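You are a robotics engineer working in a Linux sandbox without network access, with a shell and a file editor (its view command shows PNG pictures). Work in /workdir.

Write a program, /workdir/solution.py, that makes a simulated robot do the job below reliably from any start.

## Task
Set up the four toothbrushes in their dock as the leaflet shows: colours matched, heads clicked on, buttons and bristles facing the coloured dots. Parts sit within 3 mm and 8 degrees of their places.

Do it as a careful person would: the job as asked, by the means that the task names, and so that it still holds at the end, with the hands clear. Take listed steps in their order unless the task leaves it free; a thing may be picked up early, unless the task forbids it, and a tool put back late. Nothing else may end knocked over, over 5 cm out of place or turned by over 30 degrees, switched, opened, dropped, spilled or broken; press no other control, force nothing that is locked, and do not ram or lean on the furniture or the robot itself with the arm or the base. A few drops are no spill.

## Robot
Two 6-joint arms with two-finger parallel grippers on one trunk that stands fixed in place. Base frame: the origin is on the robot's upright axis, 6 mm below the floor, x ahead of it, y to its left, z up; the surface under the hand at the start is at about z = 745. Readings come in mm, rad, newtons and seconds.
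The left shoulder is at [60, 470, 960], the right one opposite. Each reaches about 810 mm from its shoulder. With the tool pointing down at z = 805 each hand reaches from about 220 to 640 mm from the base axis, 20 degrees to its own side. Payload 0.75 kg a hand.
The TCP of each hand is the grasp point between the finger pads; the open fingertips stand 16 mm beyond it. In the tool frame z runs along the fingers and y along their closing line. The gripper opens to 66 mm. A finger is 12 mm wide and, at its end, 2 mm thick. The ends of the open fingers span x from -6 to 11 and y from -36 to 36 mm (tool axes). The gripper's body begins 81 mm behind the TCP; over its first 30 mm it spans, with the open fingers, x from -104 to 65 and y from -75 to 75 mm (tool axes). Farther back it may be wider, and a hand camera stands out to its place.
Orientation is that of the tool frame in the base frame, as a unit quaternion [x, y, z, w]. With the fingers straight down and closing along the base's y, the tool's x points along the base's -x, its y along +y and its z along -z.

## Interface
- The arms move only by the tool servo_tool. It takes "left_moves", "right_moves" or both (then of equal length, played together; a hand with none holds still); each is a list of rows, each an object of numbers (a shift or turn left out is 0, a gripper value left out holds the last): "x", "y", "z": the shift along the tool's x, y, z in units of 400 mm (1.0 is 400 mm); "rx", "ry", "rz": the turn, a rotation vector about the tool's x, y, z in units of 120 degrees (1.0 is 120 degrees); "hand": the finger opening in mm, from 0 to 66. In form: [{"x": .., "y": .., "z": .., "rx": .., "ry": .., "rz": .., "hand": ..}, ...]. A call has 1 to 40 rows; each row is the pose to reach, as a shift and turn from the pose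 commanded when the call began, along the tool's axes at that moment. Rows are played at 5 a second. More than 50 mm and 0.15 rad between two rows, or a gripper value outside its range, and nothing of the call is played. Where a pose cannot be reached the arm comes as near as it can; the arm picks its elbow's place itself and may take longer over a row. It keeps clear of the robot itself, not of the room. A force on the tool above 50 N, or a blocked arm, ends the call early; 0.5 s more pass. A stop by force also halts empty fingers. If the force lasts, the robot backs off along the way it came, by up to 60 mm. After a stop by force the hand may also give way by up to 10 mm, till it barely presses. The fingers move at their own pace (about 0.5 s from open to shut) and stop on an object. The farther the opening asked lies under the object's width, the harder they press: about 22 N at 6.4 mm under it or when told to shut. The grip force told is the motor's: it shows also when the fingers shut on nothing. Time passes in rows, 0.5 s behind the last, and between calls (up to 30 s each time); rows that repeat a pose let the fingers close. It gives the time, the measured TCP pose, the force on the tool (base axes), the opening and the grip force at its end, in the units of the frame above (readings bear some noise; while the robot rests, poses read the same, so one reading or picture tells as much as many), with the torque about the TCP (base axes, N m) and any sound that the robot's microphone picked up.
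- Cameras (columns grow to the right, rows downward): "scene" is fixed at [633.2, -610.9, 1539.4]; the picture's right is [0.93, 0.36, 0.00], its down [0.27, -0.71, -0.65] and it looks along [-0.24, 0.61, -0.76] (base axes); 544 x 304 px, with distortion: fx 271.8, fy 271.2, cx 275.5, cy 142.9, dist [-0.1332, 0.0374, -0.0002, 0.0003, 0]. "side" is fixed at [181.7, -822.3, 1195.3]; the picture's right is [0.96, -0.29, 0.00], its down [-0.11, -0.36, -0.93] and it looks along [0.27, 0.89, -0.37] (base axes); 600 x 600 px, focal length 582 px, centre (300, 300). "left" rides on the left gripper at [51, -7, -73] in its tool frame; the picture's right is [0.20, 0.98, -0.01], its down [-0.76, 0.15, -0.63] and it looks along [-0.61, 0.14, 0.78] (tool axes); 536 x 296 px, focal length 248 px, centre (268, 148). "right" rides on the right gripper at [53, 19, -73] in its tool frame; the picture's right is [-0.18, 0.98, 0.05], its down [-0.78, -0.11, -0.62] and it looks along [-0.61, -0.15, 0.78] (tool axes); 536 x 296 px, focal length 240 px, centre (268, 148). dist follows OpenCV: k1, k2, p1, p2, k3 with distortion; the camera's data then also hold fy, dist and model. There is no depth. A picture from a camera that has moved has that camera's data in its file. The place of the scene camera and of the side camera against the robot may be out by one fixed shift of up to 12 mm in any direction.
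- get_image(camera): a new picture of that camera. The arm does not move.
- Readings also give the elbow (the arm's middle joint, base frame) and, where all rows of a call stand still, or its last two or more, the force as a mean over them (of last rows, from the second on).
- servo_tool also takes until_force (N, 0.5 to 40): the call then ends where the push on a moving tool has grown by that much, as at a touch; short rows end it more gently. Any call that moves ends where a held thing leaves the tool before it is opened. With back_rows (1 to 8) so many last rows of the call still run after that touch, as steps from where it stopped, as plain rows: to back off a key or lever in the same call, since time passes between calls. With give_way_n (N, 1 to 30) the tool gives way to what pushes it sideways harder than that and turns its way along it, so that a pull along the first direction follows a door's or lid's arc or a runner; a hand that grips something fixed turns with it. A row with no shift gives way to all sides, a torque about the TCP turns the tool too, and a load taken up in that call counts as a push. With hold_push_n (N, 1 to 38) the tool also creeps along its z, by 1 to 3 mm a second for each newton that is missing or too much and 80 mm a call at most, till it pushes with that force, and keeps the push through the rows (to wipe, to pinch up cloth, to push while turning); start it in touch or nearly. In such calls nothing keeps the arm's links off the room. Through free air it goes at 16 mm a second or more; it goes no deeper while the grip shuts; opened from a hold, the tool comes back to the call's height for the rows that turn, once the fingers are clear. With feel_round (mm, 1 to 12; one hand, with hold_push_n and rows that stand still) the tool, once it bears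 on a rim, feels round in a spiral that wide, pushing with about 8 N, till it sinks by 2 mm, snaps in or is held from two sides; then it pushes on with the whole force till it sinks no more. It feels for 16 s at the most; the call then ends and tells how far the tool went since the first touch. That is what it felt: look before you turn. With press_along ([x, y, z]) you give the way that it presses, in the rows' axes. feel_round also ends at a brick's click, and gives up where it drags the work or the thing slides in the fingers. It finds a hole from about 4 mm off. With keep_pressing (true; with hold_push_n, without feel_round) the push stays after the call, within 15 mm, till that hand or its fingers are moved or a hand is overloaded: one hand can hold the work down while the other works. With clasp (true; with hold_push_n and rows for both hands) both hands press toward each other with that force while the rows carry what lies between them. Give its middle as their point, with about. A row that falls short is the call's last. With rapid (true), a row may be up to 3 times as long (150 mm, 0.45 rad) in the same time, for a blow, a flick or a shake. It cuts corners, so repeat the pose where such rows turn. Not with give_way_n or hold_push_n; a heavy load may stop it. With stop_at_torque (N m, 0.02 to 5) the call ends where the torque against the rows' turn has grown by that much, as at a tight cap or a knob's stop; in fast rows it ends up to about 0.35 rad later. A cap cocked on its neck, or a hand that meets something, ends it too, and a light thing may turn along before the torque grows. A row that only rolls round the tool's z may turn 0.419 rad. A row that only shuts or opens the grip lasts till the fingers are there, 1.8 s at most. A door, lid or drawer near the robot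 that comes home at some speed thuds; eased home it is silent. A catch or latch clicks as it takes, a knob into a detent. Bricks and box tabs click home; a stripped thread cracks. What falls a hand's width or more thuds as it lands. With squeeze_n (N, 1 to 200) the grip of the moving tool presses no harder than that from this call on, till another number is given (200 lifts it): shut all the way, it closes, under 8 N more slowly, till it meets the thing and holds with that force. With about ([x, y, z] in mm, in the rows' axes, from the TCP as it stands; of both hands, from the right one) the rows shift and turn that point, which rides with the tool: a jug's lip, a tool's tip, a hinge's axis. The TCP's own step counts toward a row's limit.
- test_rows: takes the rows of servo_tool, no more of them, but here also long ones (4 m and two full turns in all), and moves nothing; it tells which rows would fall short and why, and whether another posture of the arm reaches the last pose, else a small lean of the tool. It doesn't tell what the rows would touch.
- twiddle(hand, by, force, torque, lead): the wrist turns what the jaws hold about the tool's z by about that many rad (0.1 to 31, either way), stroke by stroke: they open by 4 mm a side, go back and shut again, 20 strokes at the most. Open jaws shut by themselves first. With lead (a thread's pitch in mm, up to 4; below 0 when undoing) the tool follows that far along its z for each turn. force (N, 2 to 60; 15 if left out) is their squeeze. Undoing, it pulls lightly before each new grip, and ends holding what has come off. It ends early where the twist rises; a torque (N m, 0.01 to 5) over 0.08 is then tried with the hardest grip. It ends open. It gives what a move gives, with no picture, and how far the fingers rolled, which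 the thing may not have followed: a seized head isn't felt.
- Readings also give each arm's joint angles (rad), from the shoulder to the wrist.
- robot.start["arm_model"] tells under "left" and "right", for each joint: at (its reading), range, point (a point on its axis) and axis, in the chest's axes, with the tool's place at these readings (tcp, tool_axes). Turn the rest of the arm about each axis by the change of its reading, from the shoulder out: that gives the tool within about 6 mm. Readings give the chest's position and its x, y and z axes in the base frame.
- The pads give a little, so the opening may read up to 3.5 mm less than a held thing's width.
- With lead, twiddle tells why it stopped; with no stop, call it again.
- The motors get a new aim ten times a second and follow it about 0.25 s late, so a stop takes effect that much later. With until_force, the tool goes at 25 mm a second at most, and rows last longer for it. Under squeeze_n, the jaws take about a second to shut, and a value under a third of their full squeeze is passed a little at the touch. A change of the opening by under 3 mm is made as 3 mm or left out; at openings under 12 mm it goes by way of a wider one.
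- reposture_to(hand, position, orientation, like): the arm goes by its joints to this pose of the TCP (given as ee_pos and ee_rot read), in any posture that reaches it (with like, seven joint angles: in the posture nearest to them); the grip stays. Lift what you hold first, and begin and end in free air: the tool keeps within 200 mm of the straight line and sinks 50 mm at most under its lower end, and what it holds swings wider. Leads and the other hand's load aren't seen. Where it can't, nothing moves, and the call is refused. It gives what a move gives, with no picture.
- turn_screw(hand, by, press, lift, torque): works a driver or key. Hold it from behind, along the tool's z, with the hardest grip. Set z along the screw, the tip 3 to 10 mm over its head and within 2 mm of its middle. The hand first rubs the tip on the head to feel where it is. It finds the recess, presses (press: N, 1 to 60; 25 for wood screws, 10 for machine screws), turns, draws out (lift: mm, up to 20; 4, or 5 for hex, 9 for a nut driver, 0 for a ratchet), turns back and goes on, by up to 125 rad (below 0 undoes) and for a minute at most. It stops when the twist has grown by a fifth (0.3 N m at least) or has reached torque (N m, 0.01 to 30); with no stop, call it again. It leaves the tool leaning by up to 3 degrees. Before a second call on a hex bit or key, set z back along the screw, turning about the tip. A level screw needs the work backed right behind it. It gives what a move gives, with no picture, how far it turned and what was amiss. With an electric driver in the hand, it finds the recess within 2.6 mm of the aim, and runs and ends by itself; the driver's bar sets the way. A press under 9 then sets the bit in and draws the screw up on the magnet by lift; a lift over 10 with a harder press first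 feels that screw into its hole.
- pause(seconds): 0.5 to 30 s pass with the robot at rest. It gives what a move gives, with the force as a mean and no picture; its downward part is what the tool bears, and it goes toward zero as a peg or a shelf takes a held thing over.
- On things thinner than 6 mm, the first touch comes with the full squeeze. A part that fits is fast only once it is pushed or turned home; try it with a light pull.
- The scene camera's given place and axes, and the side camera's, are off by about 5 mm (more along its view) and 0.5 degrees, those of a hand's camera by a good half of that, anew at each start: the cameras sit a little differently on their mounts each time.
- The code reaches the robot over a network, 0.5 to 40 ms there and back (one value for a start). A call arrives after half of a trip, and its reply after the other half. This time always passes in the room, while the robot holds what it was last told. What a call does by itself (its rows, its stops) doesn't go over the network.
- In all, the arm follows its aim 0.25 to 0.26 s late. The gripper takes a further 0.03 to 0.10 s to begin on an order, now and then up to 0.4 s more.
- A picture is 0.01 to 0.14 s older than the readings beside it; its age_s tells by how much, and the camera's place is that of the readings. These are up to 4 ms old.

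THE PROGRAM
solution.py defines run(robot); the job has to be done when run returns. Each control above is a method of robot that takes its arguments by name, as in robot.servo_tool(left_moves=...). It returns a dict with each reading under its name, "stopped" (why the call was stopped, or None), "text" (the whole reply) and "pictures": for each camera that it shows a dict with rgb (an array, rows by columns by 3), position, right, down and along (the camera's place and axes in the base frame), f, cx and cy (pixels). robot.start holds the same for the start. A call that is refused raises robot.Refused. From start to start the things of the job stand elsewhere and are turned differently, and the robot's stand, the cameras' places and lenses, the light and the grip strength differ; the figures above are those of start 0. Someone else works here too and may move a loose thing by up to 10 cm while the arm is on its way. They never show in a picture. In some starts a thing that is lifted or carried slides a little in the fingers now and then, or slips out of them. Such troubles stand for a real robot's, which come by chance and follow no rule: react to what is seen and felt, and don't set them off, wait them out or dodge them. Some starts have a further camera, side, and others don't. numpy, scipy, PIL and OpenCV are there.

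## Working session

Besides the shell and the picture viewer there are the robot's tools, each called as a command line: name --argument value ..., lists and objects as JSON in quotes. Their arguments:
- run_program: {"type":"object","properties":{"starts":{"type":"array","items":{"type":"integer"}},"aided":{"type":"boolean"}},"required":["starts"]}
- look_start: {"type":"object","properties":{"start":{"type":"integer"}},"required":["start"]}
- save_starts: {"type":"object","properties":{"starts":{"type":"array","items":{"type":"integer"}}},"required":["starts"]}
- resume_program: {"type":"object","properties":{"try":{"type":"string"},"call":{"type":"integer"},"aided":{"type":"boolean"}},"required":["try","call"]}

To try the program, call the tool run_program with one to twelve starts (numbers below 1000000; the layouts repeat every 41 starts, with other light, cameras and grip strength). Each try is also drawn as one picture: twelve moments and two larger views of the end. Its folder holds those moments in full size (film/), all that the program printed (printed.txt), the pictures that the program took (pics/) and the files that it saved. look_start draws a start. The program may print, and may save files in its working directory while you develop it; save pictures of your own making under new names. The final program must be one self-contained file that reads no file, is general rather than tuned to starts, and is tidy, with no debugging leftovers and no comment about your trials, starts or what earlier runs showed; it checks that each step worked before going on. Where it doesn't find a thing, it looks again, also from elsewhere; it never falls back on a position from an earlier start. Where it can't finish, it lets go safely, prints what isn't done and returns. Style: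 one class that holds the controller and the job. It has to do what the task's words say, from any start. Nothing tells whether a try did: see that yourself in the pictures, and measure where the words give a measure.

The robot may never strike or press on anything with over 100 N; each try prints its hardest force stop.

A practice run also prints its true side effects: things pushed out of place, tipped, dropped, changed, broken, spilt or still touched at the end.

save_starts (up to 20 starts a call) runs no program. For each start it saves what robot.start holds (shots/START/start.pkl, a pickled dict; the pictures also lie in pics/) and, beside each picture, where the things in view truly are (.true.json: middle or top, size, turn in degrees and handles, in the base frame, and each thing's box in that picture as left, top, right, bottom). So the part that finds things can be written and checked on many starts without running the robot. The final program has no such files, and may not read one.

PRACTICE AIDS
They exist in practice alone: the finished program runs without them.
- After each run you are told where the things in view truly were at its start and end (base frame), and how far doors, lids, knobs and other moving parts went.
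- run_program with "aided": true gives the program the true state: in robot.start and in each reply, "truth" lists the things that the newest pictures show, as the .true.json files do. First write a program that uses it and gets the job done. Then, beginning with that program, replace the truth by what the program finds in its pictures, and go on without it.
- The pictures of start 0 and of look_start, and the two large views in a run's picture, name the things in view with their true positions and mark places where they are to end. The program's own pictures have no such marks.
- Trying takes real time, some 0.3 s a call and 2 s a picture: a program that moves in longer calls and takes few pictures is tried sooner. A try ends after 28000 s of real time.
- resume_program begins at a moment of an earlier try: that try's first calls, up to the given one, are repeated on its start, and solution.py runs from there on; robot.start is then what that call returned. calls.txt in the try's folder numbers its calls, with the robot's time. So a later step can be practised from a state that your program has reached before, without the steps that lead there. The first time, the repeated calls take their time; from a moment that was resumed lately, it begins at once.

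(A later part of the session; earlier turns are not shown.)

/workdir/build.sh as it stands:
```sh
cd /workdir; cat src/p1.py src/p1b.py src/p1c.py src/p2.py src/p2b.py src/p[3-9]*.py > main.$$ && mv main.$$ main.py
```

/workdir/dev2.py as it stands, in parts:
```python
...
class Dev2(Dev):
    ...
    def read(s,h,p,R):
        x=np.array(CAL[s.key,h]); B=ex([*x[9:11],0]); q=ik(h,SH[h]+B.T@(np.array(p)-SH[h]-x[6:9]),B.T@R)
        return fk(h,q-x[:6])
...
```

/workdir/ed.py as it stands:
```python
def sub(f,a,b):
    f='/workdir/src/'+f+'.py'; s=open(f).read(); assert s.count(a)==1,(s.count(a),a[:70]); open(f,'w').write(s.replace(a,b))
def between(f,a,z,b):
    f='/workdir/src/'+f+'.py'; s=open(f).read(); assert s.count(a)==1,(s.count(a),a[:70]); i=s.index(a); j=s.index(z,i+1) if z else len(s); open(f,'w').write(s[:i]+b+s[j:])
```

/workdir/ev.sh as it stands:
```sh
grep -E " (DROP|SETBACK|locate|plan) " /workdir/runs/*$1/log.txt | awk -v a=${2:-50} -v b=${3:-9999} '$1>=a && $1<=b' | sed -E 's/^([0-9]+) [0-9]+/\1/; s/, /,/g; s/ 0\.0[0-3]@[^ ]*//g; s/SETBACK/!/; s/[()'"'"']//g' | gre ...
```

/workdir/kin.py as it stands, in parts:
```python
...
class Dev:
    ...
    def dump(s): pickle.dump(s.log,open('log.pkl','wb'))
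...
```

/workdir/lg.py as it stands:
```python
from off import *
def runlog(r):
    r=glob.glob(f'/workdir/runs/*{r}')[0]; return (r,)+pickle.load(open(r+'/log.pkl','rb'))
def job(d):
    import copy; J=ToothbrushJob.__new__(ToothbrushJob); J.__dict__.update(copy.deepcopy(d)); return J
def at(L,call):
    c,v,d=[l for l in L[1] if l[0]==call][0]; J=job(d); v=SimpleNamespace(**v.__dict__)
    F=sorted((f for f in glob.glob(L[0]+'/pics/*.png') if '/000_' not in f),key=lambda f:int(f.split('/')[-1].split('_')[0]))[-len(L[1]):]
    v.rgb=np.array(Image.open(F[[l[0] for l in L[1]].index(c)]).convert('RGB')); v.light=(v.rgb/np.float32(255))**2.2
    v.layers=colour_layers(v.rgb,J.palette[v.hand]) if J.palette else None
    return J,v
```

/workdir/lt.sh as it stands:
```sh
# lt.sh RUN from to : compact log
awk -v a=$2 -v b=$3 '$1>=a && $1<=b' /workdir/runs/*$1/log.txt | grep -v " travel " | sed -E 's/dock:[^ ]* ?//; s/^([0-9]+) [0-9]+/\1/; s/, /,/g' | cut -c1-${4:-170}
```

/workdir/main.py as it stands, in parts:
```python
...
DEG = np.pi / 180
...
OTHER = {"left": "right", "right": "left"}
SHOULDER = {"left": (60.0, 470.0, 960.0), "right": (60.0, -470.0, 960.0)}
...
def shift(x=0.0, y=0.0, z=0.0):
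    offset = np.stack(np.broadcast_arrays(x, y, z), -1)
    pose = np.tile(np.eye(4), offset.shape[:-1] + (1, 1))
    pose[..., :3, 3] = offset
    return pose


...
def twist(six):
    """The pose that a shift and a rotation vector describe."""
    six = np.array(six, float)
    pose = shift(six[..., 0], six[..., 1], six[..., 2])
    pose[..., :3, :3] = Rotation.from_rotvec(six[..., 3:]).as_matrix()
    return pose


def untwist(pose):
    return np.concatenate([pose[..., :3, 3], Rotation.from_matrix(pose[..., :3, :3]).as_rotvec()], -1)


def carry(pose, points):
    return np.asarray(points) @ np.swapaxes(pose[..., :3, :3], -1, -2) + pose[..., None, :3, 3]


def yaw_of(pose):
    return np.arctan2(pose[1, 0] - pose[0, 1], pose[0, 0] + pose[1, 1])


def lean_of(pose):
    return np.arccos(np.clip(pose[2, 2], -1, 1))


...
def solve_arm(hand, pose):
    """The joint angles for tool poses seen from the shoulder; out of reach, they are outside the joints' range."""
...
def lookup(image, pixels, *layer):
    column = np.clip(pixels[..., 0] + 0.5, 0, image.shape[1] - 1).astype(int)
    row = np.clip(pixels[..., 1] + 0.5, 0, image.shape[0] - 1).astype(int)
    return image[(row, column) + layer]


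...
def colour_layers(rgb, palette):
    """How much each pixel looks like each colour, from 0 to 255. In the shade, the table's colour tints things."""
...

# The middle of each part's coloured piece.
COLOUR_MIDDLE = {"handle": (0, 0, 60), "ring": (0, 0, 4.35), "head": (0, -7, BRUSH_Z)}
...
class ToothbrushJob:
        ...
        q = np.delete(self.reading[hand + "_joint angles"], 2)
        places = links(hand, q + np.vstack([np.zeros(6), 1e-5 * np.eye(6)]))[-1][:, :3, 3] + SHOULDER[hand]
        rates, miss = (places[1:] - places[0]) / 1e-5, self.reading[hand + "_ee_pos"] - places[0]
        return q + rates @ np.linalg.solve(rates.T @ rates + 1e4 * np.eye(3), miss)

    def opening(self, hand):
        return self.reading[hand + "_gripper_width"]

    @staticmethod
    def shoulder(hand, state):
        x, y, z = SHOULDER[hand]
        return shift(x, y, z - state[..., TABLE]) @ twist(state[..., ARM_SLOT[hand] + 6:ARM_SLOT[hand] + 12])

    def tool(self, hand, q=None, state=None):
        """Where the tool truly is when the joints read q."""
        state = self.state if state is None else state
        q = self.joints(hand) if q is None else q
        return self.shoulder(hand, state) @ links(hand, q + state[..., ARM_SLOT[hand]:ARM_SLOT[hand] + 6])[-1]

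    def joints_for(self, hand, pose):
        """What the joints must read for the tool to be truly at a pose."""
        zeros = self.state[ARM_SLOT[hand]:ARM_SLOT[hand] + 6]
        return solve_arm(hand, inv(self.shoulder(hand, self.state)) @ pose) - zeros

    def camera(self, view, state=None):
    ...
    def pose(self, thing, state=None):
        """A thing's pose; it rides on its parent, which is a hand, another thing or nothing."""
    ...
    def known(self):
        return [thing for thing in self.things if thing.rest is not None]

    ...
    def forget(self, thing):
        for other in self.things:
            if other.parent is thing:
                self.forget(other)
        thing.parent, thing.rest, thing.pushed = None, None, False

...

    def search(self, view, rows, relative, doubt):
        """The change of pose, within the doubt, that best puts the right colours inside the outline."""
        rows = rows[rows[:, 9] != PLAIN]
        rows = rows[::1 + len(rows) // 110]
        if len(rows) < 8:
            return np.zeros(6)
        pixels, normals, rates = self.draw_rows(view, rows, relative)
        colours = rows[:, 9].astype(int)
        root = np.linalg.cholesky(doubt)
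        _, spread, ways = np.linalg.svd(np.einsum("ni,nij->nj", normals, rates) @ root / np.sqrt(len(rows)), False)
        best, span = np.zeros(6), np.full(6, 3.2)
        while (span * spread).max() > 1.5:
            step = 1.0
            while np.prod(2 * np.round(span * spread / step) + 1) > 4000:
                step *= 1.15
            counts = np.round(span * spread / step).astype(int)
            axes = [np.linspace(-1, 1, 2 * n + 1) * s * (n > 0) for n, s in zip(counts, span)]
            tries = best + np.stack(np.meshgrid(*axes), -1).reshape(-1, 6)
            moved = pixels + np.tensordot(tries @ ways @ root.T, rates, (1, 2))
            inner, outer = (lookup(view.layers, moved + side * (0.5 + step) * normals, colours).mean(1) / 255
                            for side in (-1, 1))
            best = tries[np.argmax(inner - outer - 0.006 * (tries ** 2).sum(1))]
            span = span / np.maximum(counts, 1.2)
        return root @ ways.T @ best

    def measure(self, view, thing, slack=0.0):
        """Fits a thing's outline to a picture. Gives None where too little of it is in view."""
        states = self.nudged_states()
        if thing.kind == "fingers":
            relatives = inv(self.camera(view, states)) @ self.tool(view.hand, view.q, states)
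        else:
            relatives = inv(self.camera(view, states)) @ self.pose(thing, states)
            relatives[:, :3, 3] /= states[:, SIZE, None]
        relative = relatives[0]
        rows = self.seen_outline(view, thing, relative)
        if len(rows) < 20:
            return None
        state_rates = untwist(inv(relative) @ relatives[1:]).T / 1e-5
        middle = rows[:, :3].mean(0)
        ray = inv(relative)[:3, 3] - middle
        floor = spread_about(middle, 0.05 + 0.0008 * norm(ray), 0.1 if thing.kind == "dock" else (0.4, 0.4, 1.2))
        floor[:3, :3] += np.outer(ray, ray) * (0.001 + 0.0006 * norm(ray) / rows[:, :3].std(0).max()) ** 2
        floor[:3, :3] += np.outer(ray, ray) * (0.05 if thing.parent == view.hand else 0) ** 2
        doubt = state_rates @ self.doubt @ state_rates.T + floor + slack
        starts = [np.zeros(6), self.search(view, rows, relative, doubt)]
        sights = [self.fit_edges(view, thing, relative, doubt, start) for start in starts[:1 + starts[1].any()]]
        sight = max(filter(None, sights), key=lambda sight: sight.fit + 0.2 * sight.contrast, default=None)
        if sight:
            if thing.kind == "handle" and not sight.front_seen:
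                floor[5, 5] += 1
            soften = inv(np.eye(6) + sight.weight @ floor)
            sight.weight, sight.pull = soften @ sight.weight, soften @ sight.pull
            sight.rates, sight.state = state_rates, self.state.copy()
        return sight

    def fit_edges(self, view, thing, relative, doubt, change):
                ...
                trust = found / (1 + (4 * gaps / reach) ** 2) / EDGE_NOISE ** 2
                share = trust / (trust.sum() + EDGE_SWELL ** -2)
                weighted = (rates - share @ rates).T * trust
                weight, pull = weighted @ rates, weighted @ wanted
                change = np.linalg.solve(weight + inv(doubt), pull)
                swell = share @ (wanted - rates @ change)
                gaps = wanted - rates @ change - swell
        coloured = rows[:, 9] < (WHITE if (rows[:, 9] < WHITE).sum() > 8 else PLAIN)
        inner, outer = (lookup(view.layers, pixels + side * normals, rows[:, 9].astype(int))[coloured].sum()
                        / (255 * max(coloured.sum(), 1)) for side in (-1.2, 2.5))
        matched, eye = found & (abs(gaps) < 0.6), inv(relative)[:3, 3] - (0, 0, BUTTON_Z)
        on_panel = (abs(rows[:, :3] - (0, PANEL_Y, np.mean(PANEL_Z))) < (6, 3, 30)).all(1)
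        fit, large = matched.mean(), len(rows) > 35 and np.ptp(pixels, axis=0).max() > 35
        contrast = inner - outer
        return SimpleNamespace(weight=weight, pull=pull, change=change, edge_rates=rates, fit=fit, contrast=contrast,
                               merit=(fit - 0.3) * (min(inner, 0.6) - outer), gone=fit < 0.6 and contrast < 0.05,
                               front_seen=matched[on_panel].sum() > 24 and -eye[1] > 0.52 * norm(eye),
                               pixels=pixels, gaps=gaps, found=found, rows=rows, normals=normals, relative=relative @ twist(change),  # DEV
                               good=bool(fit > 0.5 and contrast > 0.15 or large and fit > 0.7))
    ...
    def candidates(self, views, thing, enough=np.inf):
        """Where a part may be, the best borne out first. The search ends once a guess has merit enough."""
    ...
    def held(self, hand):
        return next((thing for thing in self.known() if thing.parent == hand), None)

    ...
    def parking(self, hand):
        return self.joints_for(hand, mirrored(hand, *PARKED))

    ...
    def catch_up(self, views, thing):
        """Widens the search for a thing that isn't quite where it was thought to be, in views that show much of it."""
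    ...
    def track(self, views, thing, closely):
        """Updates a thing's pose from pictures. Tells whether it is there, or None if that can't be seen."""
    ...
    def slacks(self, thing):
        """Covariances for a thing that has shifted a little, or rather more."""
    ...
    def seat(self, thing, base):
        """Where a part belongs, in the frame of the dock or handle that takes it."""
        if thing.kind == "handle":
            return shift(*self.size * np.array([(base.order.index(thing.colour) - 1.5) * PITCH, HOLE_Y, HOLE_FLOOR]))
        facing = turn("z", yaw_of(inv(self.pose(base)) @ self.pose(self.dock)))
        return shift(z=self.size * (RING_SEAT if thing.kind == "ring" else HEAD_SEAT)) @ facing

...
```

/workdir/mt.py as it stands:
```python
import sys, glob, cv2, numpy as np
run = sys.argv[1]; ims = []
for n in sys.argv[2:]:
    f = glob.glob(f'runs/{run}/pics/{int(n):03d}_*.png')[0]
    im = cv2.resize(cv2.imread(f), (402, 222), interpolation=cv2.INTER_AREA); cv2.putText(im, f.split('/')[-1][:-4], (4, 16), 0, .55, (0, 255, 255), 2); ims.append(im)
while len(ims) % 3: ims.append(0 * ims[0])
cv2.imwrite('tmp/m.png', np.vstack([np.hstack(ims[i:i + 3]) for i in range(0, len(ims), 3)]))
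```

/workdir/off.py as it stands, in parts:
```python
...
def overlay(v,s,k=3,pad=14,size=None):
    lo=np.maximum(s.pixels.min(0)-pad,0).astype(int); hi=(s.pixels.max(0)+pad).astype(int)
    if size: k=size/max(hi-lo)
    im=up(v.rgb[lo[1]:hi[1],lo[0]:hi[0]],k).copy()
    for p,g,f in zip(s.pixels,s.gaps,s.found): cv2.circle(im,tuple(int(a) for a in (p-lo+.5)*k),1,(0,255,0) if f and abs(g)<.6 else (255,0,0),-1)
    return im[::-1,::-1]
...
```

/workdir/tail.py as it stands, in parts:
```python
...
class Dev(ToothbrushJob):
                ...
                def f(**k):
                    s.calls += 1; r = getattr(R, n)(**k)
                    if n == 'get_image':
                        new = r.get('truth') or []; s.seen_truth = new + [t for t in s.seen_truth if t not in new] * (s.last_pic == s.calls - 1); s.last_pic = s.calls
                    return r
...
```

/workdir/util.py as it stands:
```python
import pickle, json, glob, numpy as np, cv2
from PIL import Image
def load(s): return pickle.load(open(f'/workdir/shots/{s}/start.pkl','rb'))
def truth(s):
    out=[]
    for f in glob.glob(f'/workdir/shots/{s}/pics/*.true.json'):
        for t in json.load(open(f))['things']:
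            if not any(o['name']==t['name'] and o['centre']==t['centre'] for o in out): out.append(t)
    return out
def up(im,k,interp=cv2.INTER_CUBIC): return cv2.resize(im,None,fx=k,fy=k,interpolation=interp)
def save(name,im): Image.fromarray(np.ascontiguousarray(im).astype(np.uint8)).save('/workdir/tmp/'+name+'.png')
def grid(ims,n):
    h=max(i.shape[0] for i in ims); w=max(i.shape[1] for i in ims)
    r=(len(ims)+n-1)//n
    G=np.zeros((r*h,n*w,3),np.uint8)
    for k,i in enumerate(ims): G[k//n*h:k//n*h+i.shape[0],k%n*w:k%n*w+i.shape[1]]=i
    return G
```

```bash
cd /workdir && sh lt.sh 025_start108 476 520 150 | grep -v "ease\|click"; echo; sh lt.sh 026_start5873 452 497 150 | grep -v "ease\|click"; for r in 025_start108 026_start5873 026_start2566; do tail -8 runs/$r/log.txt | grep looked | sed -E 's/.*\| dock:[^ ]* //' ; done
```

```text
480 spin 2 [159.0,170.0,175.0,178.0,172.0,138.0,137.0]
480 looked lr head 0.80/0.80/157; head 0.97/0.84/132 | head:[4.8,4.7,0.9]y-1t0/2
480 plan head 1.00 [('L',10,0.0)]
484 looked l head 0.80/0.84/155 | head:[4.9,4.7,0.8]y-1t0/2
486 spin 4 [276.0,332.0,337.0,336.0,333.0,329.0,272.0]
486 looked l head!! 0.59/-0.04/161; head!! 0.59/-0.09/160; head 0.79/0.90/161 | head:[4.9,4.6,0.8]y-1t0/2
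493 gripped head 13.42 22.80
499 reply heard: snap
505 looked l head 0.88/0.84/139 | head:[5.6,4.2,-0.2]y-0t0/1
505 plan head 2.33 [('L',38,0.1),('L',10,0.0)]
508 looked l head 0.83/0.56/133 | head:[5.9,3.0,0.7]y0t0/0
510 looked l head 0.85/0.62/88 | head:[5.9,3.0,0.7]y0t0/0
518 gripped head 13.43 22.70
520 looked l head 0.91/0.60/45 | head:[6.8,2.2,0.6]y0t1/0
520 put head 2.01 [('L',39,0.0),('L',10,0.0)]

458 spin 2 [159.0,166.0,166.0,174.0,163.0,153.0,149.0]
458 looked rl head 0.92/-0.59/129; head 0.80/0.39/154 | head:[-4.3,1.0,1.4]y-13t0/0
458 plan head 1.00 [('L',10,0.0)]
464 slack head left 0.70 0.86 [-0.1,-0.0,-0.7,-0.1,0.3,12.5]
464 looked l head 0.84/0.99/157 | head:[-4.6,0.5,0.7]y-1t0/0
466 spin 4 [297.0,298.0,328.0,332.0,328.0,289.0,275.0]
466 looked l head 0.81/0.98/159 | head:[-4.8,0.7,1.2]y-0t0/0
466 SETBACK the head is turned,and needs another grasp
469 plan head 1.00 [('L',10,0.0)]
471 looked l head 0.84/0.99/153 | head:[-4.8,0.7,1.1]y-0t0/0
473 spin 4 [258.0,326.0,328.0,330.0,327.0,326.0,263.0]
473 looked l head 0.81/0.99/159 | head:[-4.8,0.7,1.0]y-0t0/0
480 gripped head 13.08 32.90
489 reply heard: snap
496 looked l head 0.88/0.98/155 | head:[-4.7,0.8,0.5]y-0t0/0
496 plan head 2.25 [('R',57,0.6)]
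pink handle:[4.7,4.8,1.4]y1t0/0 pink ring:[5.5,3.0,0.3]t0/0 head:[5.2,4.2,0.6]y0t0/0
blue handle:[5.3,3.5,1.4]y0t0/0 blue ring:[5.0,2.9,-0.0]t0/0 head:[5.1,3.9,0.5]y0t0/0
green handle:[4.6,3.1,1.3]y0t0/0 green ring:[5.7,3.4,0.0]t0/0 head:[5.2,3.6,0.4]y-0t0/0
purple handle:[5.0,2.7,1.3]y1t0/0 purple ring:[5.2,2.4,-0.1]t0/0 head:[4.7,3.1,-0.1]y2t0/1
pink handle:[-4.6,0.6,1.6]y1t0/0 pink ring:[-4.3,0.7,0.3]t0/0 head:[-5.3,1.1,0.4]y-0t0/0
blue handle:[-5.3,0.4,1.6]y1t0/0 blue ring:[-5.0,0.7,0.4]t0/0 head:[-5.0,0.8,0.3]y-0t0/0
green handle:[-5.2,0.5,1.7]y1t0/0 green ring:[-5.2,0.6,0.4]t0/0 head:[-4.9,0.7,0.3]y-0t0/0
purple handle:[-4.8,0.7,1.8]y1t0/0 purple ring:[-4.8,0.1,0.6]t0/0 head:[-5.4,0.9,0.6]y0t0/0
blue handle:[0.2,4.5,0.9]y1t0/0 blue ring:[0.3,5.0,0.1]t0/0 head:[-0.0,4.5,-0.6]y0t0/0
green handle:[0.2,5.6,0.9]y0t0/0 green ring:[0.0,6.1,0.3]t0/0 head:[-0.0,5.7,-0.5]y0t0/0
purple handle:[-0.1,6.2,0.9]y-1t0/0 purple ring:[0.9,6.4,0.2]t0/0 head:[0.7,6.5,-0.6]y0t0/0
```

```bash
cd /workdir; cat x1.py x2.py | cut -c1-220; cat off.py; sed -n '708,716p' runs/028_start6513/calls.txt
```

```text
_click = Dev.click; _press_home = Dev.press_home; ALL = list(FINGER_FLATS); turns = [0]
def weak(s, hand, head, pose):
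    if s.held(hand): s.lower(hand, shift(z=7) @ pose); head.clicked = s.snap_heard
    else: _click(s, hand, head, pose)
def varied(s, head):
    turns[0] += 1
    FINGER_FLATS[:] = [ALL[1:2], ALL[2:], ALL[:1]][turns[0] % 3] if head.tries < 4 else ALL
    _press_home(s, head)
Dev.click, Dev.press_home = weak, varied

_pick = Dev.pick; _swing = Dev.swing; counts = {}; arm = [None]; RNG = []
def drop(s, hand):
    s.note('DROP', s.held(hand).name, s.pose(s.held(hand))[:3, 3]); s.held(hand).snags = MOST_SNAGS
    s.grip(hand, s.opening(hand) + 8); raise Setback('let fall')
def pick(s, step):
    if not RNG: RNG.append(np.random.default_rng(int(abs(s.state[TABLE]) * 1000)))
    _pick(s, step); k = step.thing.kind
    if step.thing.tries == 1 and s.held(step.hand):
        counts[k] = counts.get(k, RNG[0].integers(0, 3)) + 1
        if counts[k] == 3:
            if RNG[0].random() < .25: drop(s, step.hand)
            arm[0] = step.thing
def swing(s, hand, goal):
    if arm[0] is not None and s.held(hand) is arm[0] and norm((s.tool(hand, goal) - s.tool(hand))[:2, 3]) > 100:
        arm[0] = None; _swing(s, hand, s.joints(hand) + RNG[0].uniform(.2, .9) * (goal - s.joints(hand))); drop(s, hand)
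    _swing(s, hand, goal)
Dev.pick, Dev.swing = pick, swing
import os; os.environ['OPENBLAS_NUM_THREADS']='1'; os.system('sh /workdir/build.sh')
from util import *; from main import *; import time, sys
np.set_printoptions(suppress=True,linewidth=200,precision=2)
STARTS=(1,2,3,5,7,9,12,17,21,26,30,38)
def oldlog(run):
    L=pickle.load(open(f'/workdir/runs/{run}/log.pkl','rb')); R=SimpleNamespace(start=L[0][2]); J=ToothbrushJob(R); V=[]
    for l in L:
        if l[0]=='servo': J.reading=l[2]
        if l[0]=='pic' and l[1] in SIDE: R.get_image=lambda camera:l[2]; V.append(J.snap(l[1]))
    J.robot=None
    return J,V
def overlay(v,s,k=3,pad=14,size=None):
    lo=np.maximum(s.pixels.min(0)-pad,0).astype(int); hi=(s.pixels.max(0)+pad).astype(int)
    if size: k=size/max(hi-lo)
    im=up(v.rgb[lo[1]:hi[1],lo[0]:hi[0]],k).copy()
    for p,g,f in zip(s.pixels,s.gaps,s.found): cv2.circle(im,tuple(int(a) for a in (p-lo+.5)*k),1,(0,255,0) if f and abs(g)<.6 else (255,0,0),-1)
    return im[::-1,::-1]
def cal(s):
    J,V=pickle.load(open(f'/workdir/tmp/cal{s}.pkl','rb'))
    for v in V: v.light=(v.rgb/np.float32(255))**2.2; v.layers=colour_layers(v.rgb,J.palette[v.hand])
    return J,V
def true_poses(J,T):
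    d=[t for t in T if 'dock' in t['name']][0]; W=J.pose(J.dock)@inv(shift(*d['centre'][:2])@turn('z',d['yaw']*DEG)); out=[]; k=0
    for t in T:
        P=W@shift(*t['centre'][:2])@turn('z',t['yaw']*DEG); n=t['name'].split()
        if n[-1] in('handle','ring'): out.append((getattr(J,n[-1]+'s')[COLOUR_NAMES.index(n[0])],P))
        if n[-1]=='head': out.append((J.heads[k],P@shift(0,2.5*J.size,8*J.size))); k+=1
    return out
708 1564.5 s get_image
709 1567.9 s servo_tool
710 1569.4 s servo_tool
711 1570.8 s servo_tool
712 1572.1 s servo_tool
713 1573.3 s servo_tool
714 1576.4 s servo_tool
715 1577.6 s servo_tool
716 1578.7 s servo_tool
```

View /workdir/runs/027_start2879/film.png

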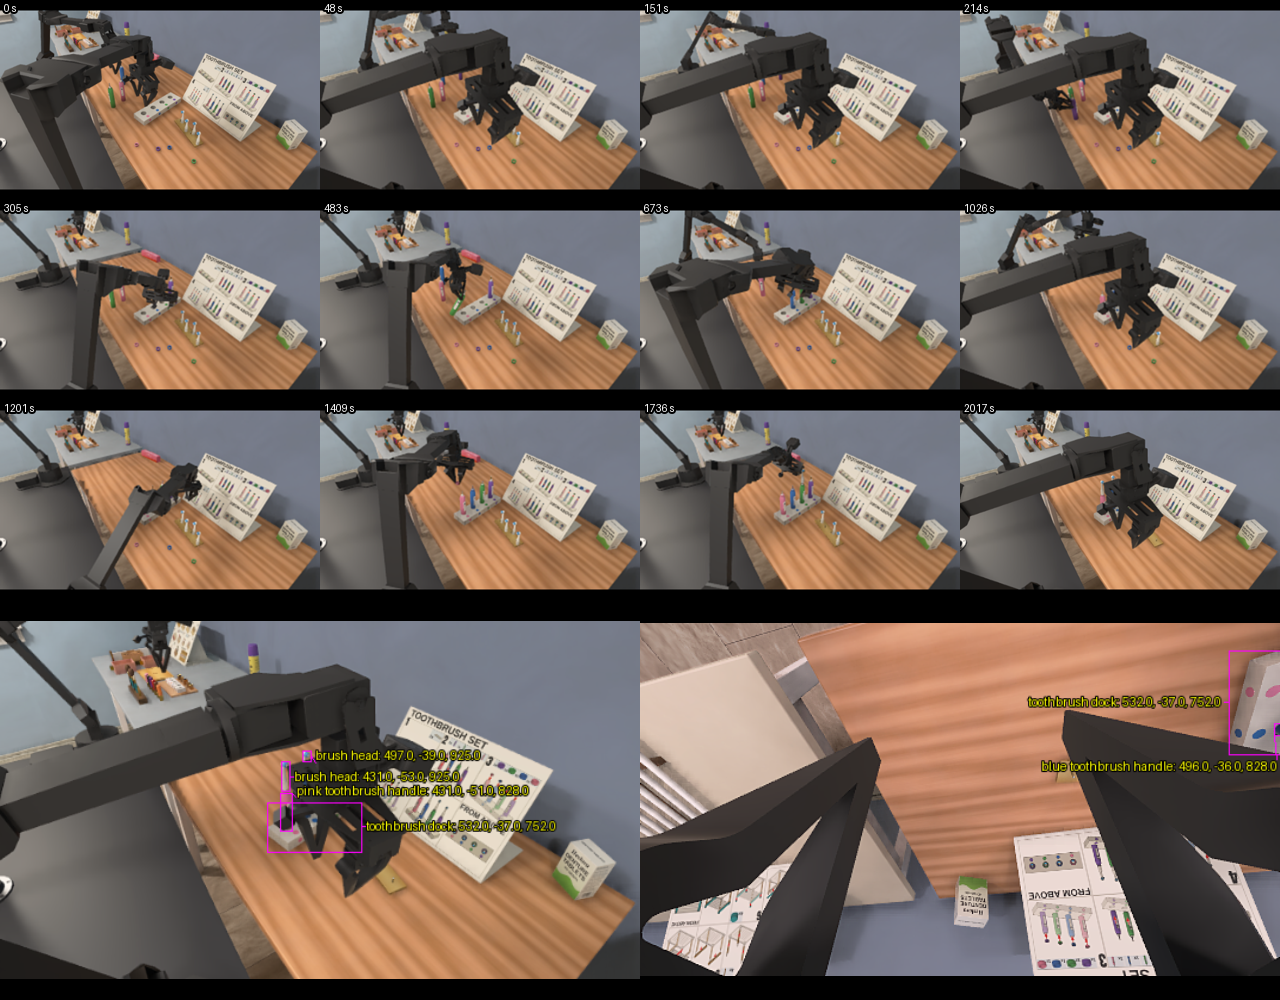

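```bash
cd /workdir && cat > pc.py <<'EOF'
import sys,glob
r='runs/'+sys.argv[1]
C=[l.split() for l in open(r+'/calls.txt')]; P=[c for c in C if c[3]=='get_image']
F=sorted((f.split('/')[-1][:-4] for f in glob.glob(r+'/pics/*.png') if '/000_' not in f),key=lambda f:int(f.split('_')[0]))
print(' '.join(f'{f[:f.index("_")+2]}@{float(c[1]):.0f}' for c,f in zip(P,F) if float(sys.argv[2])<=float(c[1])<=float(sys.argv[3])))
EOF
python3 pc.py 027_start2879 700 1030; sh ev.sh 028_start2879 50 500
```

```text
315_l@703 316_r@703 318_l@706 319_r@706 329_l@720 330_r@720 333_r@737 338_r@754 342_r@759 350_r@770 353_r@780 355_r@782 363_r@792 369_l@818 371_l@820 380_l@832 385_l@849 386_r@849 388_l@852 389_r@852 399_l@866 400_r@866 406_l@882 408_l@887 410_l@891 412_l@896 414_l@900 416_l@907 418_l@911 420_l@916 422_l@918 425_l@924 428_r@935 430_r@941 432_r@944 434_r@950 436_r@957 438_r@963 440_r@967 443_r@973 445_r@977 447_r@981 451_l@1000 454_l@1004 461_l@1019 463_l@1023 466_l@1026
68 plan purple handle 1.67 [L,52,0.4]
118 plan green handle 2.35 [L,57,1.0]
153 plan green handle 1.39 [R,38,0.2]
210 plan blue handle 1.52 [L,30,0.4]
251 plan pink handle 1.10 [L,30,0.1]
292 plan purple ring 2.36 [R,52,1.2]
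335 plan green ring 1.19 [R,38,0.1]
367 plan blue ring 1.07 [R,20,0.1]
394 plan pink ring 1.00 [R,10,0.0]
428 plan head 2.13 [R,57,0.6]
467 plan head 1.65 [R,57,0.3]
492 plan head 1.65 [R,52,0.2]
```

```bash
cd /workdir && python3 mt.py 027_start2879 369 371 380 385 386 389 399 400 406 451 454 461
```

```text
(no output)
```

View /workdir/tmp/m.png

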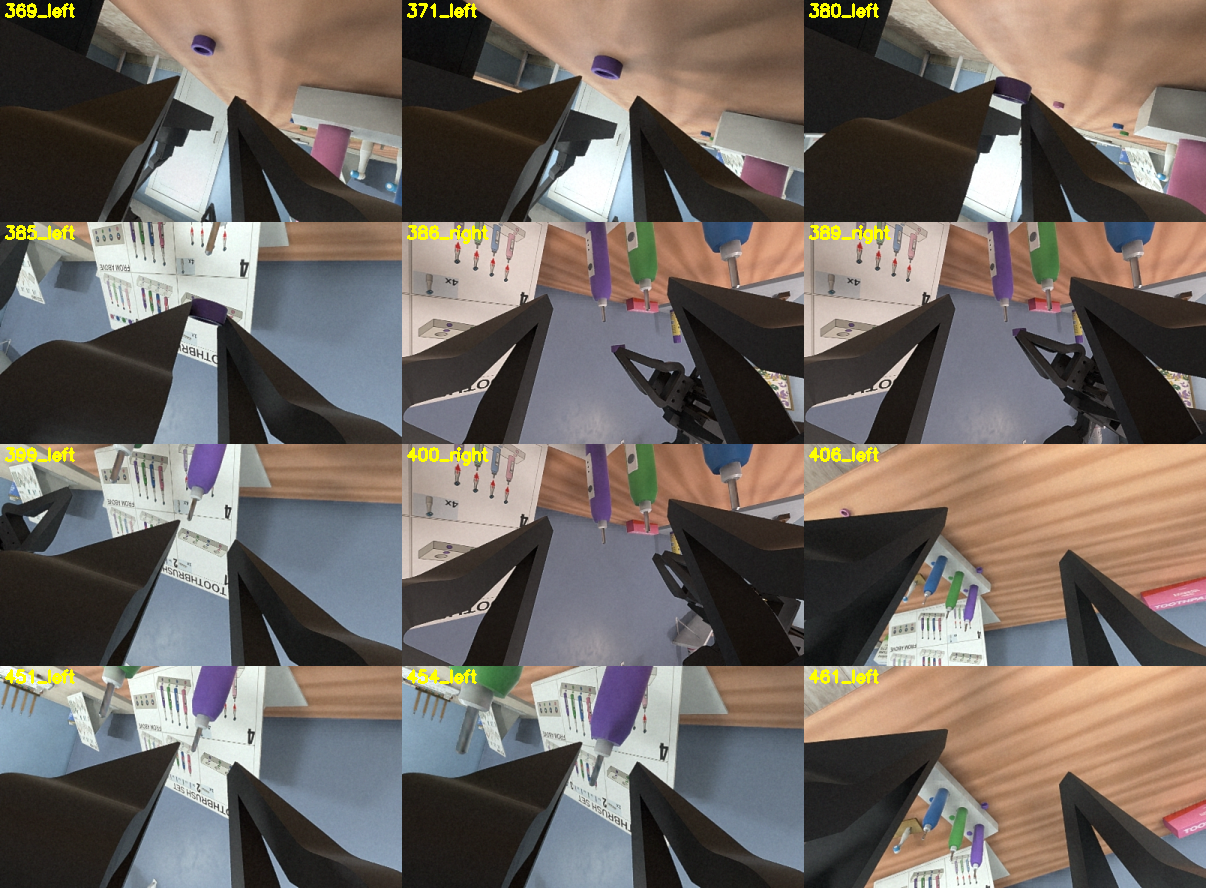

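```bash
cd /workdir && cat > rb.py <<'EOF'
# rebuild views of an unaided run using the calibration of a dev run on the same start
from lg import *
def rebuild(run, L, J, n, opening, other=None, other_opening=66):
    def one(n):
        f=glob.glob(f'/workdir/runs/{run}/pics/{n:03d}_*.png')[0]; hand=f.split('_')[-1][:-4]; d=json.load(open(f[:-4]+'.json'))
        v=SimpleNamespace(**[l[1] for l in L[1] if l[1].hand==hand][0].__dict__)
        P=np.eye(4); P[:3]=np.transpose([d[k] for k in ('right','down','along','position')])
        v.q=solve_arm(hand,inv(shift(*SHOULDER[hand]))@twist(untwist(P))@inv(v.mount)); return v,f
    v,f=one(n); v.opening=opening; v.other_opening=other_opening; v.other_q=one(other)[0].q if other else J.parking(OTHER[v.hand])
    v.rgb=np.array(Image.open(f).convert('RGB')); v.light=(v.rgb/np.float32(255))**2.2; v.layers=colour_layers(v.rgb,J.palette[v.hand]); return v
EOF
cat > i4.py <<'EOF'
from rb import *
L=runlog('028_start2879'); J0=L[3][292]
for n,o in ((333,66),(338,30),(342,30),(350,17),(353,17),(355,17),(363,30),(369,30),(371,30),(380,17)):
    J=job(J0); J.note=lambda *w:print('   ',*w); v=rebuild('027_start2879',L,J,n,o); s=J.measure(v,J.dock)
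    print(n,s and (round(s.fit,2),round(s.contrast,2),len(s.rows),(s.rows[:,9]<4).sum(),s.good)); J.catch_up([v],J.dock)
EOF
python3 i4.py; grep -c "slack dock" runs/02[4568]_*/log.txt | tr '\n' ' ' | sed 's/runs\///g; s/\/log.txt//g; s/_start/_/g'; grep -A1 "slack dock" runs/02[568]_*/log.txt | sed -E 's/runs\///; s/\/log.txt.//; s/looked.*\| (dock:[^ ]*).*/\1/' | grep -v "^--" | cut -c1-120 | head -50
```

```text
333 (np.float64(1.0), np.float64(0.98), 64, np.int64(19), True)
338 None
342 None
350 None
353 (np.float64(0.96), np.float64(0.12), 48, np.int64(0), True)
355 (np.float64(0.92), np.float64(0.06), 48, np.int64(0), True)
363 (np.float64(0.93), np.float64(0.21), 58, np.int64(4), True)
369 (np.float64(1.0), np.float64(0.4), 31, np.int64(0), True)
371 (np.float64(0.58), np.float64(-0.08), 24, np.int64(0), False)
    slack dock left 0.58 0.88 [-5.16 -0.41  0.06  0.   -0.   -0.  ]
380 (np.float64(1.0), np.float64(0.27), 23, np.int64(2), True)
024_108:0 024_132:0 024_150:0 024_176:0 024_192:0 024_219:0 024_237:0 024_279:1 024_322:0 024_431:0 024_515:0 024_66:0 025_108:0 025_119:0 025_161:0 025_203:0 025_245:0 025_515:0 025_66:0 025_77:0 026_2342:0 026_2566:0 026_2776:0 026_2890:0 026_2982:0 026_4093:1 026_4104:0 026_4270:0 026_4377:0 026_5873:0 026_7399:0 026_8121:0 028_2744:0 028_2879:0 028_6513:0 026_start4093716 1454 slack dock right 0.50 1.00 [2.3,-7.2,0.5,0.0,0.0,-0.9]
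026_start4093716 1454 dock:[13.1,-5.7,0.5]y-0t0/0
```

```bash
cd /workdir; diff -rq src tmp/src_026 | wc -l; grep -A3 "slack dock" runs/024_start279/log.txt runs/026_start4093/log.txt | cut -c1-260; python3 - <<'EOF'
import glob,re,collections
C=collections.Counter()
for f in sorted(glob.glob('/workdir/runs/02[568]_*/log.txt')):
    L=open(f).read().split('\n')
    for i,l in enumerate(L):
        if ' slack ' in l and 'dock' not in l:
            nxt=next(x for x in L[i:] if ' looked ' in x)
            C[l.split()[4] if l.split()[3]!='head' else 'head']+=1
print(C)
EOF
```

```text
7
runs/024_start279/log.txt:222 562 slack dock right 0.69 0.86 [-2.4,2.2,0.9,-0.0,0.0,-0.5]
runs/024_start279/log.txt-222 562 looked r green ring 0.83/0.82/76 | dock:[1.9,-2.8,-0.3]y-1t0/0 green ring:[0.7,-1.6,0.6]t0/0
runs/024_start279/log.txt-225 566 looked r green ring 0.92/0.73/76 | dock:[2.0,-2.7,-0.3]y-1t0/0 green ring:[0.7,-1.7,0.6]t0/0
runs/024_start279/log.txt-232 576 gripped green ring 17.48 21.20
--
runs/026_start4093/log.txt:716 1454 slack dock right 0.50 1.00 [2.3,-7.2,0.5,0.0,0.0,-0.9]
runs/026_start4093/log.txt-716 1454 looked r purple handle 0.86/0.40/148F; head 0.89/0.96/101 | dock:[13.1,-5.7,0.5]y-0t0/0 purple handle:[13.4,-7.1,1.8]y-1t0/0 purple ring:[14.0,-6.6,1.2]t0/0 head:[13.5,-7.0,1.0]y-1t0/0
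runs/026_start4093/log.txt-716 1454 travel right 1 1 [29.8,99.0] 0
Counter({'head': 7, 'ring': 6, 'handle': 4})
```

```bash
cd /workdir && cat > i5.py <<'EOF'
from rb import *
L=runlog('028_start2744'); R='027_start2744'
def note(k,*w):
    if k=='locate': print('  ',w[0],*[f'{m:.2f}@{p[0,3]:.0f},{p[1,3]:.0f},{p[2,3]:.0f}t{lean_of(p)/DEG:.0f}y{yaw_of(p)/DEG:.0f}' for m,p in w[1]])
J,_=at(L,147); v=rebuild(R,L,J,172,23.7); t=J.handles[2]; J.reading=dict(J.reading); J.joints=lambda h:v.q if h=='left' else v.other_q
s=J.measure(v,t); print('held',round(s.fit,2),round(s.contrast,2),len(s.rows),s.good,s.gone); ims=[overlay(v,s,size=380)]
for name,ns in (('close',(226,231,235)),('survey1',(182,184,186,188,190,193,195,197,199,201,205,207,209,211,214,216,218,220,222)),('survey2',(253,255,258,260,262,264,266,268,271,273,276,278,280,282,285,287,289,291,293,295)),('lying',(237,241,244))):
    J=job(L[3][133]); J.note=note; t=J.handles[2]; V=[rebuild(R,L,J,n,66) for n in ns]
    if name=='close':
        for v in V:
            s=J.measure(v,t); print('true',round(s.fit,2),round(s.contrast,2),round(s.merit,2),len(s.rows),s.good); ims.append(overlay(v,s,size=380))
    J.forget(t); print(name); J.candidates(V,t)
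save('a',grid(ims,4))
EOF
python3 i5.py
```

```text
held 0.5 0.09 163 False False
true 0.77 0.23 0.11 237 True
true 0.89 0.29 0.17 218 True
true 0.89 0.28 0.16 270 True
close
   green handle 0.09@582,345,0t0y-40 0.03@569,451,32t100y139
survey1
   green handle 0.21@582,345,0t0y-39 0.03@571,351,11t88y48
survey2
   green handle 0.27@721,324,13t91y-74
lying
   green handle 0.06@746,448,-0t79y-129 0.03@701,346,27t103y-93
```

View /workdir/tmp/a.png

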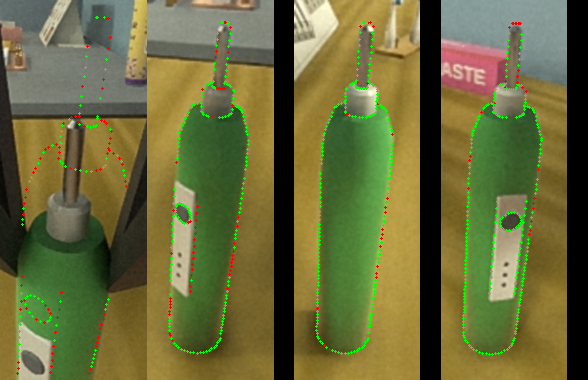

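```bash
cd /workdir && cat > i6.py <<'EOF'
from rb import *
L=runlog('028_start2744'); R='027_start2744'
J,_=at(L,147); v=rebuild(R,L,J,172,23.7); t=J.handles[2]; J.joints=lambda h:v.q if h=='left' else v.other_q
for sl in J.slacks(t):
    s=J.measure(v,t,sl); print('held',round(s.fit,2),round(s.contrast,2),len(s.rows),s.good,s.gone,s.change*[1,1,1,57,57,57])
save('a',overlay(v,s,size=380))
EOF
python3 i6.py
cat > t2.py <<'EOF'
from ed import *
sub('p1b', '''# The middle of each part's coloured piece.''', '''# How far inside its outline a thing's own colour begins; the rim of a glossy part mirrors the table.
RIM = {"fingers": 0.0, "dock": 0.0, "handle": 2.5, "ring": 0.7, "head": 0.0}

# The middle of each part's coloured piece.''')
sub('p2', '''    def search(self, view, rows, relative, doubt):''', '''    @staticmethod
    def colours_beside(view, thing, rows, relative, pixels, normals, inward, outward):
        """How much of its own colour each sample of an outline has so many pixels inside of it, and outside."""
        rim = RIM[thing.kind] * view.focal / carry(relative, rows[:, :3])[:, 2:]
        near, deep, outer = (lookup(view.layers, pixels + step * normals, rows[:, 9].astype(int))
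                             for step in (-inward, -inward - rim, outward))
        return (0.75 * np.maximum(near, deep) + 0.25 * near) / 255, outer / 255

    def search(self, view, thing, rows, relative, doubt):''')
sub('p2', '''        colours = rows[:, 9].astype(int)
''', '')
sub('p2', '''            inner, outer = (lookup(view.layers, moved + side * (0.5 + step) * normals, colours).mean(1) / 255
                            for side in (-1, 1))
            best = tries[np.argmax(inner - outer - 0.006 * (tries ** 2).sum(1))]
''', '''            inner, outer = self.colours_beside(view, thing, rows, relative, moved, normals, 0.5 + step, 0.5 + step)
            best = tries[np.argmax((inner - outer).mean(1) - 0.006 * (tries ** 2).sum(1))]
''')
sub('p2', 'self.search(view, rows, relative, doubt)', 'self.search(view, thing, rows, relative, doubt)')
sub('p2', '''        inner, outer = (lookup(view.layers, pixels + side * normals, rows[:, 9].astype(int))[coloured].sum()
                        / (255 * max(coloured.sum(), 1)) for side in (-1.2, 2.5))
''', '''        inner, outer = (shares[coloured].sum() / max(coloured.sum(), 1)
                        for shares in self.colours_beside(view, thing, rows, relative, pixels, normals, 1.2, 2.5))
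''')
EOF
python3 t2.py; python3 i6.py; python3 i5.py
```

```text
held 0.48 0.02 163 False True [-2.58  1.34 -0.11  0.55  1.07  1.22]
held 0.6 0.06 134 False False [ -1.01  -6.24 -20.87  -3.72   0.04  -0.3 ]
held 0.54 0.27 181 True False [-5.78  2.39 -2.27  2.12  4.46 -0.31]
held 0.67 0.53 152 True False [ -1.67  -2.83 -20.54  -2.09   0.43   1.4 ]
held 0.52 0.17 160 True False
true 0.77 0.52 0.24 237 True
true 0.89 0.58 0.35 218 True
true 0.89 0.53 0.32 270 True
close
   green handle 0.18@582,345,0t0y-40 0.03@569,451,32t100y139 0.03@583,327,28t82y103
survey1
   green handle 0.26@582,345,0t0y-39 0.03@569,350,14t91y53
survey2
   green handle 0.27@721,324,12t91y-73
lying
   green handle 0.07@746,448,-0t79y-129 0.03@697,346,27t103y-94 0.03@601,528,23t97y-91 0.02@590,390,17t72y90
```

```bash
cd /workdir && nproc && cat > i7.py <<'EOF'
from lg import *
import multiprocessing as mp, main
def work(r):
    L=runlog(r); out=[]; rng=np.random.default_rng(0)
    for c in [l[0] for l in L[1] if l[0]>50]:
        J,v=at(L,c); load=J.held('left') or J.held('right')
        for t in J.known():
            if t.kind=='head': continue
            isbase=bool(load and load.brought_to is t and norm((J.pose(load)-J.pose(t)@J.seat(load,t))[:2,3])<25)
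            if t.kind=='dock' and not isbase: continue
            if not(isbase or t is load or c%3==0): continue
            s=J.measure(v,t); f=None
            if s and t.kind!='dock' and (t is load or c%3==0):
                rest=t.rest; a=rng.uniform(0,6.3); t.rest=rest@(shift(z=15) if t is load and t.kind=='handle' else shift(8*np.cos(a),8*np.sin(a))); f=J.measure(v,t); t.rest=rest
            out.append((r,c,t.kind,t is load,t.parent==v.hand,isbase,s and (s.fit,s.contrast,len(s.rows),s.good,s.gone),f and (f.fit,f.contrast,len(f.rows),f.good,f.gone)))
    return out
R=[r.split('/')[-1] for r in sorted(glob.glob('runs/02[68]_*'))]
with mp.Pool(os.cpu_count()) as p: O=sum(p.map(work,R,1),[])
pickle.dump(O,open('tmp/i7.pkl','wb'))
EOF
time timeout 570 python3 i7.py
```

```text
2
real	2m7.294s
user	3m52.374s
sys	0m2.308s
```

```bash
cd /workdir && cat > i8.py <<'EOF'
import pickle,numpy as np,collections
O=pickle.load(open('tmp/i7.pkl','rb')); pc=lambda a:np.percentile(a,(1,5,25,50,75,95)).round(2).tolist()
for k in ('handle','ring'):
    for own in (True,False):
        T=np.array([o[6] for o in O if o[2]==k and o[4]==own and o[6]],float); F=np.array([o[7] for o in O if o[2]==k and o[4]==own and o[7]],float)
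        print(k,'own' if own else 'free',len(T),'fit',pc(T[:,0]),'con',pc(T[:,1]),'good',T[:,3].mean().round(2)); print('    false fit',pc(F[:,0]),'con',pc(F[:,1]),'good',F[:,3].mean().round(2),'gone',F[:,4].mean().round(2))
G=collections.defaultdict(list); last=None
for o in O:
    if o[5]:
        if not(last and last[0]==o[0] and o[1]-last[1]<=1): last=o[:3]
        G[last].append(o[6])
for k in ('dock','handle'):
    g=[(a,b) for a,b in G.items() if a[2]==k]; best=[max([s[0] if s and s[3] else 0 for s in b]) for a,b in g]; print(k,len(g),pc(best),'rows',pc([max([s[2] if s else 0 for s in b]) for a,b in g]))
    for (a,b),x in zip(g,best):
        if x<.7: print('  ',a,[s and (round(float(s[0]),2),round(float(s[1]),2),s[2]) for s in b])
EOF
python3 i8.py
```

```text
handle own 255 fit [0.7, 0.75, 0.83, 0.86, 0.89, 0.94] con [0.24, 0.29, 0.46, 0.59, 0.72, 0.84] good 1.0
    false fit [0.33, 0.41, 0.48, 0.55, 0.6, 0.65] con [0.1, 0.13, 0.22, 0.3, 0.4, 0.51] good 0.61 gone 0.0
handle free 2082 fit [0.64, 0.73, 0.82, 0.87, 0.92, 0.99] con [0.0, 0.47, 0.73, 0.85, 0.92, 0.97] good 0.98
    false fit [0.14, 0.24, 0.38, 0.51, 0.74, 0.91] con [-0.29, -0.02, 0.03, 0.31, 0.77, 0.95] good 0.45 gone 0.29
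ring own 209 fit [0.61, 0.74, 0.89, 0.93, 0.96, 0.99] con [0.22, 0.37, 0.53, 0.59, 0.73, 0.87] good 0.99
    false fit [0.24, 0.27, 0.39, 0.47, 0.54, 0.72] con [-0.14, -0.05, 0.03, 0.09, 0.26, 0.5] good 0.21 gone 0.27
ring free 817 fit [0.5, 0.67, 0.8, 0.88, 0.94, 1.0] con [0.13, 0.44, 0.66, 0.78, 0.9, 0.98] good 0.98
    false fit [0.17, 0.25, 0.37, 0.46, 0.56, 0.8] con [-0.13, -0.03, 0.07, 0.16, 0.37, 0.66] good 0.28 gone 0.18
dock 120 [0.96, 0.97, 0.99, 1.0, 1.0, 1.0] rows [106.19, 119.0, 157.75, 179.0, 204.75, 230.15]
handle 245 [0.73, 0.78, 0.84, 0.88, 0.9, 0.94] rows [76.0, 101.2, 128.0, 153.0, 182.0, 228.0]
```

```bash
cd /workdir && cat > i9.py <<'EOF'
from lg import *
import multiprocessing as mp, collections
O=pickle.load(open('tmp/i7.pkl','rb')); G=collections.defaultdict(list); last=None
for o in O:
    if o[5]:
        if not(last and last[0]==o[0] and o[1]-last[1]<=1): last=o[:3]
        G[last].append(o[1])
def work(r):
    L=runlog(r); out=[]; rng=np.random.default_rng(0)
    for a,cs in G.items():
        if a[0]!=r: continue
        X=[at(L,c) for c in cs]; V=[x[1] for x in X]; row=[a]
        for d in (0,2.5,5,10):
            J=job(X[-1][0].__dict__); load=J.held('left') or J.held('right'); b=load.brought_to; fired=[]; J.note=lambda k,*w:k=='slack' and fired.append(w[0])
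            tip=lambda:carry(J.pose(b)@J.seat(load,b),[(0,0,20)])[0]; t0=tip(); an=rng.uniform(0,6.3); J.dock.rest=J.dock.rest@shift(d*np.cos(an),d*np.sin(an))
            def m():
                S=[s for s in (J.measure(v,b) for v in V) if s]; return np.average([s.fit for s in S],weights=[len(s.rows) for s in S]) if S else 0
            f0=m(); J.track(V,b,True); row.append((f0,m(),len(fired),norm((tip()-t0)[:2])))
        out.append(row)
    return out
with mp.Pool(2) as p: R=sum(p.map(work,sorted({a[0] for a in G}),1),[])
pickle.dump(R,open('tmp/i9.pkl','wb')); pc=lambda a:np.percentile(a,(0,5,25,50,75,95,100)).round(2).tolist()
for k in ('dock','handle'):
    for i,d in enumerate((0,2.5,5,10)):
        A=np.array([r[i+1] for r in R if r[0][2]==k]); print(k,d,'fit',pc(A[:,0]),'after',pc(A[:,1]),'fired',(A[:,2]>0).mean().round(2),'err',pc(A[:,3]))
EOF
time timeout 575 python3 i9.py
```

```text
dock 0 fit [0.9, 0.95, 0.98, 0.99, 1.0, 1.0, 1.0] after [0.9, 0.95, 0.98, 0.99, 1.0, 1.0, 1.0] fired 0.0 err [0.0, 0.01, 0.03, 0.04, 0.08, 0.15, 0.32]
dock 2.5 fit [0.77, 0.87, 0.93, 0.97, 0.99, 1.0, 1.0] after [0.83, 0.89, 0.95, 0.98, 0.99, 1.0, 1.0] fired 0.01 err [0.31, 1.78, 2.01, 2.14, 2.25, 2.41, 2.5]
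dock 5 fit [0.31, 0.5, 0.7, 0.8, 0.92, 1.0, 1.0] after [0.68, 0.73, 0.86, 0.95, 0.99, 1.0, 1.0] fired 0.32 err [0.04, 0.17, 0.37, 4.42, 4.73, 4.89, 5.02]
dock 10 fit [0.17, 0.22, 0.32, 0.4, 0.5, 0.67, 0.98] after [0.18, 0.92, 0.98, 0.99, 1.0, 1.0, 1.0] fired 0.95 err [0.04, 0.07, 0.17, 0.29, 0.49, 2.22, 10.0]
handle 0 fit [0.72, 0.77, 0.82, 0.85, 0.88, 0.91, 0.95] after [0.72, 0.76, 0.82, 0.85, 0.87, 0.91, 0.95] fired 0.0 err [0.0, 0.02, 0.04, 0.08, 0.14, 0.4, 0.99]
handle 2.5 fit [0.37, 0.62, 0.72, 0.78, 0.83, 0.88, 0.94] after [0.62, 0.72, 0.79, 0.83, 0.86, 0.9, 0.95] fired 0.24 err [0.01, 0.16, 1.04, 1.95, 2.3, 2.47, 2.54]
handle 5 fit [0.29, 0.34, 0.44, 0.53, 0.68, 0.83, 0.95] after [0.54, 0.66, 0.79, 0.84, 0.87, 0.92, 0.95] fired 0.7 err [0.01, 0.13, 0.31, 0.71, 4.83, 5.78, 12.59]
handle 10 fit [0.2, 0.28, 0.36, 0.41, 0.49, 0.66, 0.87] after [0.41, 0.65, 0.81, 0.84, 0.87, 0.92, 0.96] fired 0.9 err [0.02, 0.12, 0.39, 0.65, 3.29, 9.98, 15.22]
real	2m32.516s
user	4m48.231s
sys	0m1.409s
```

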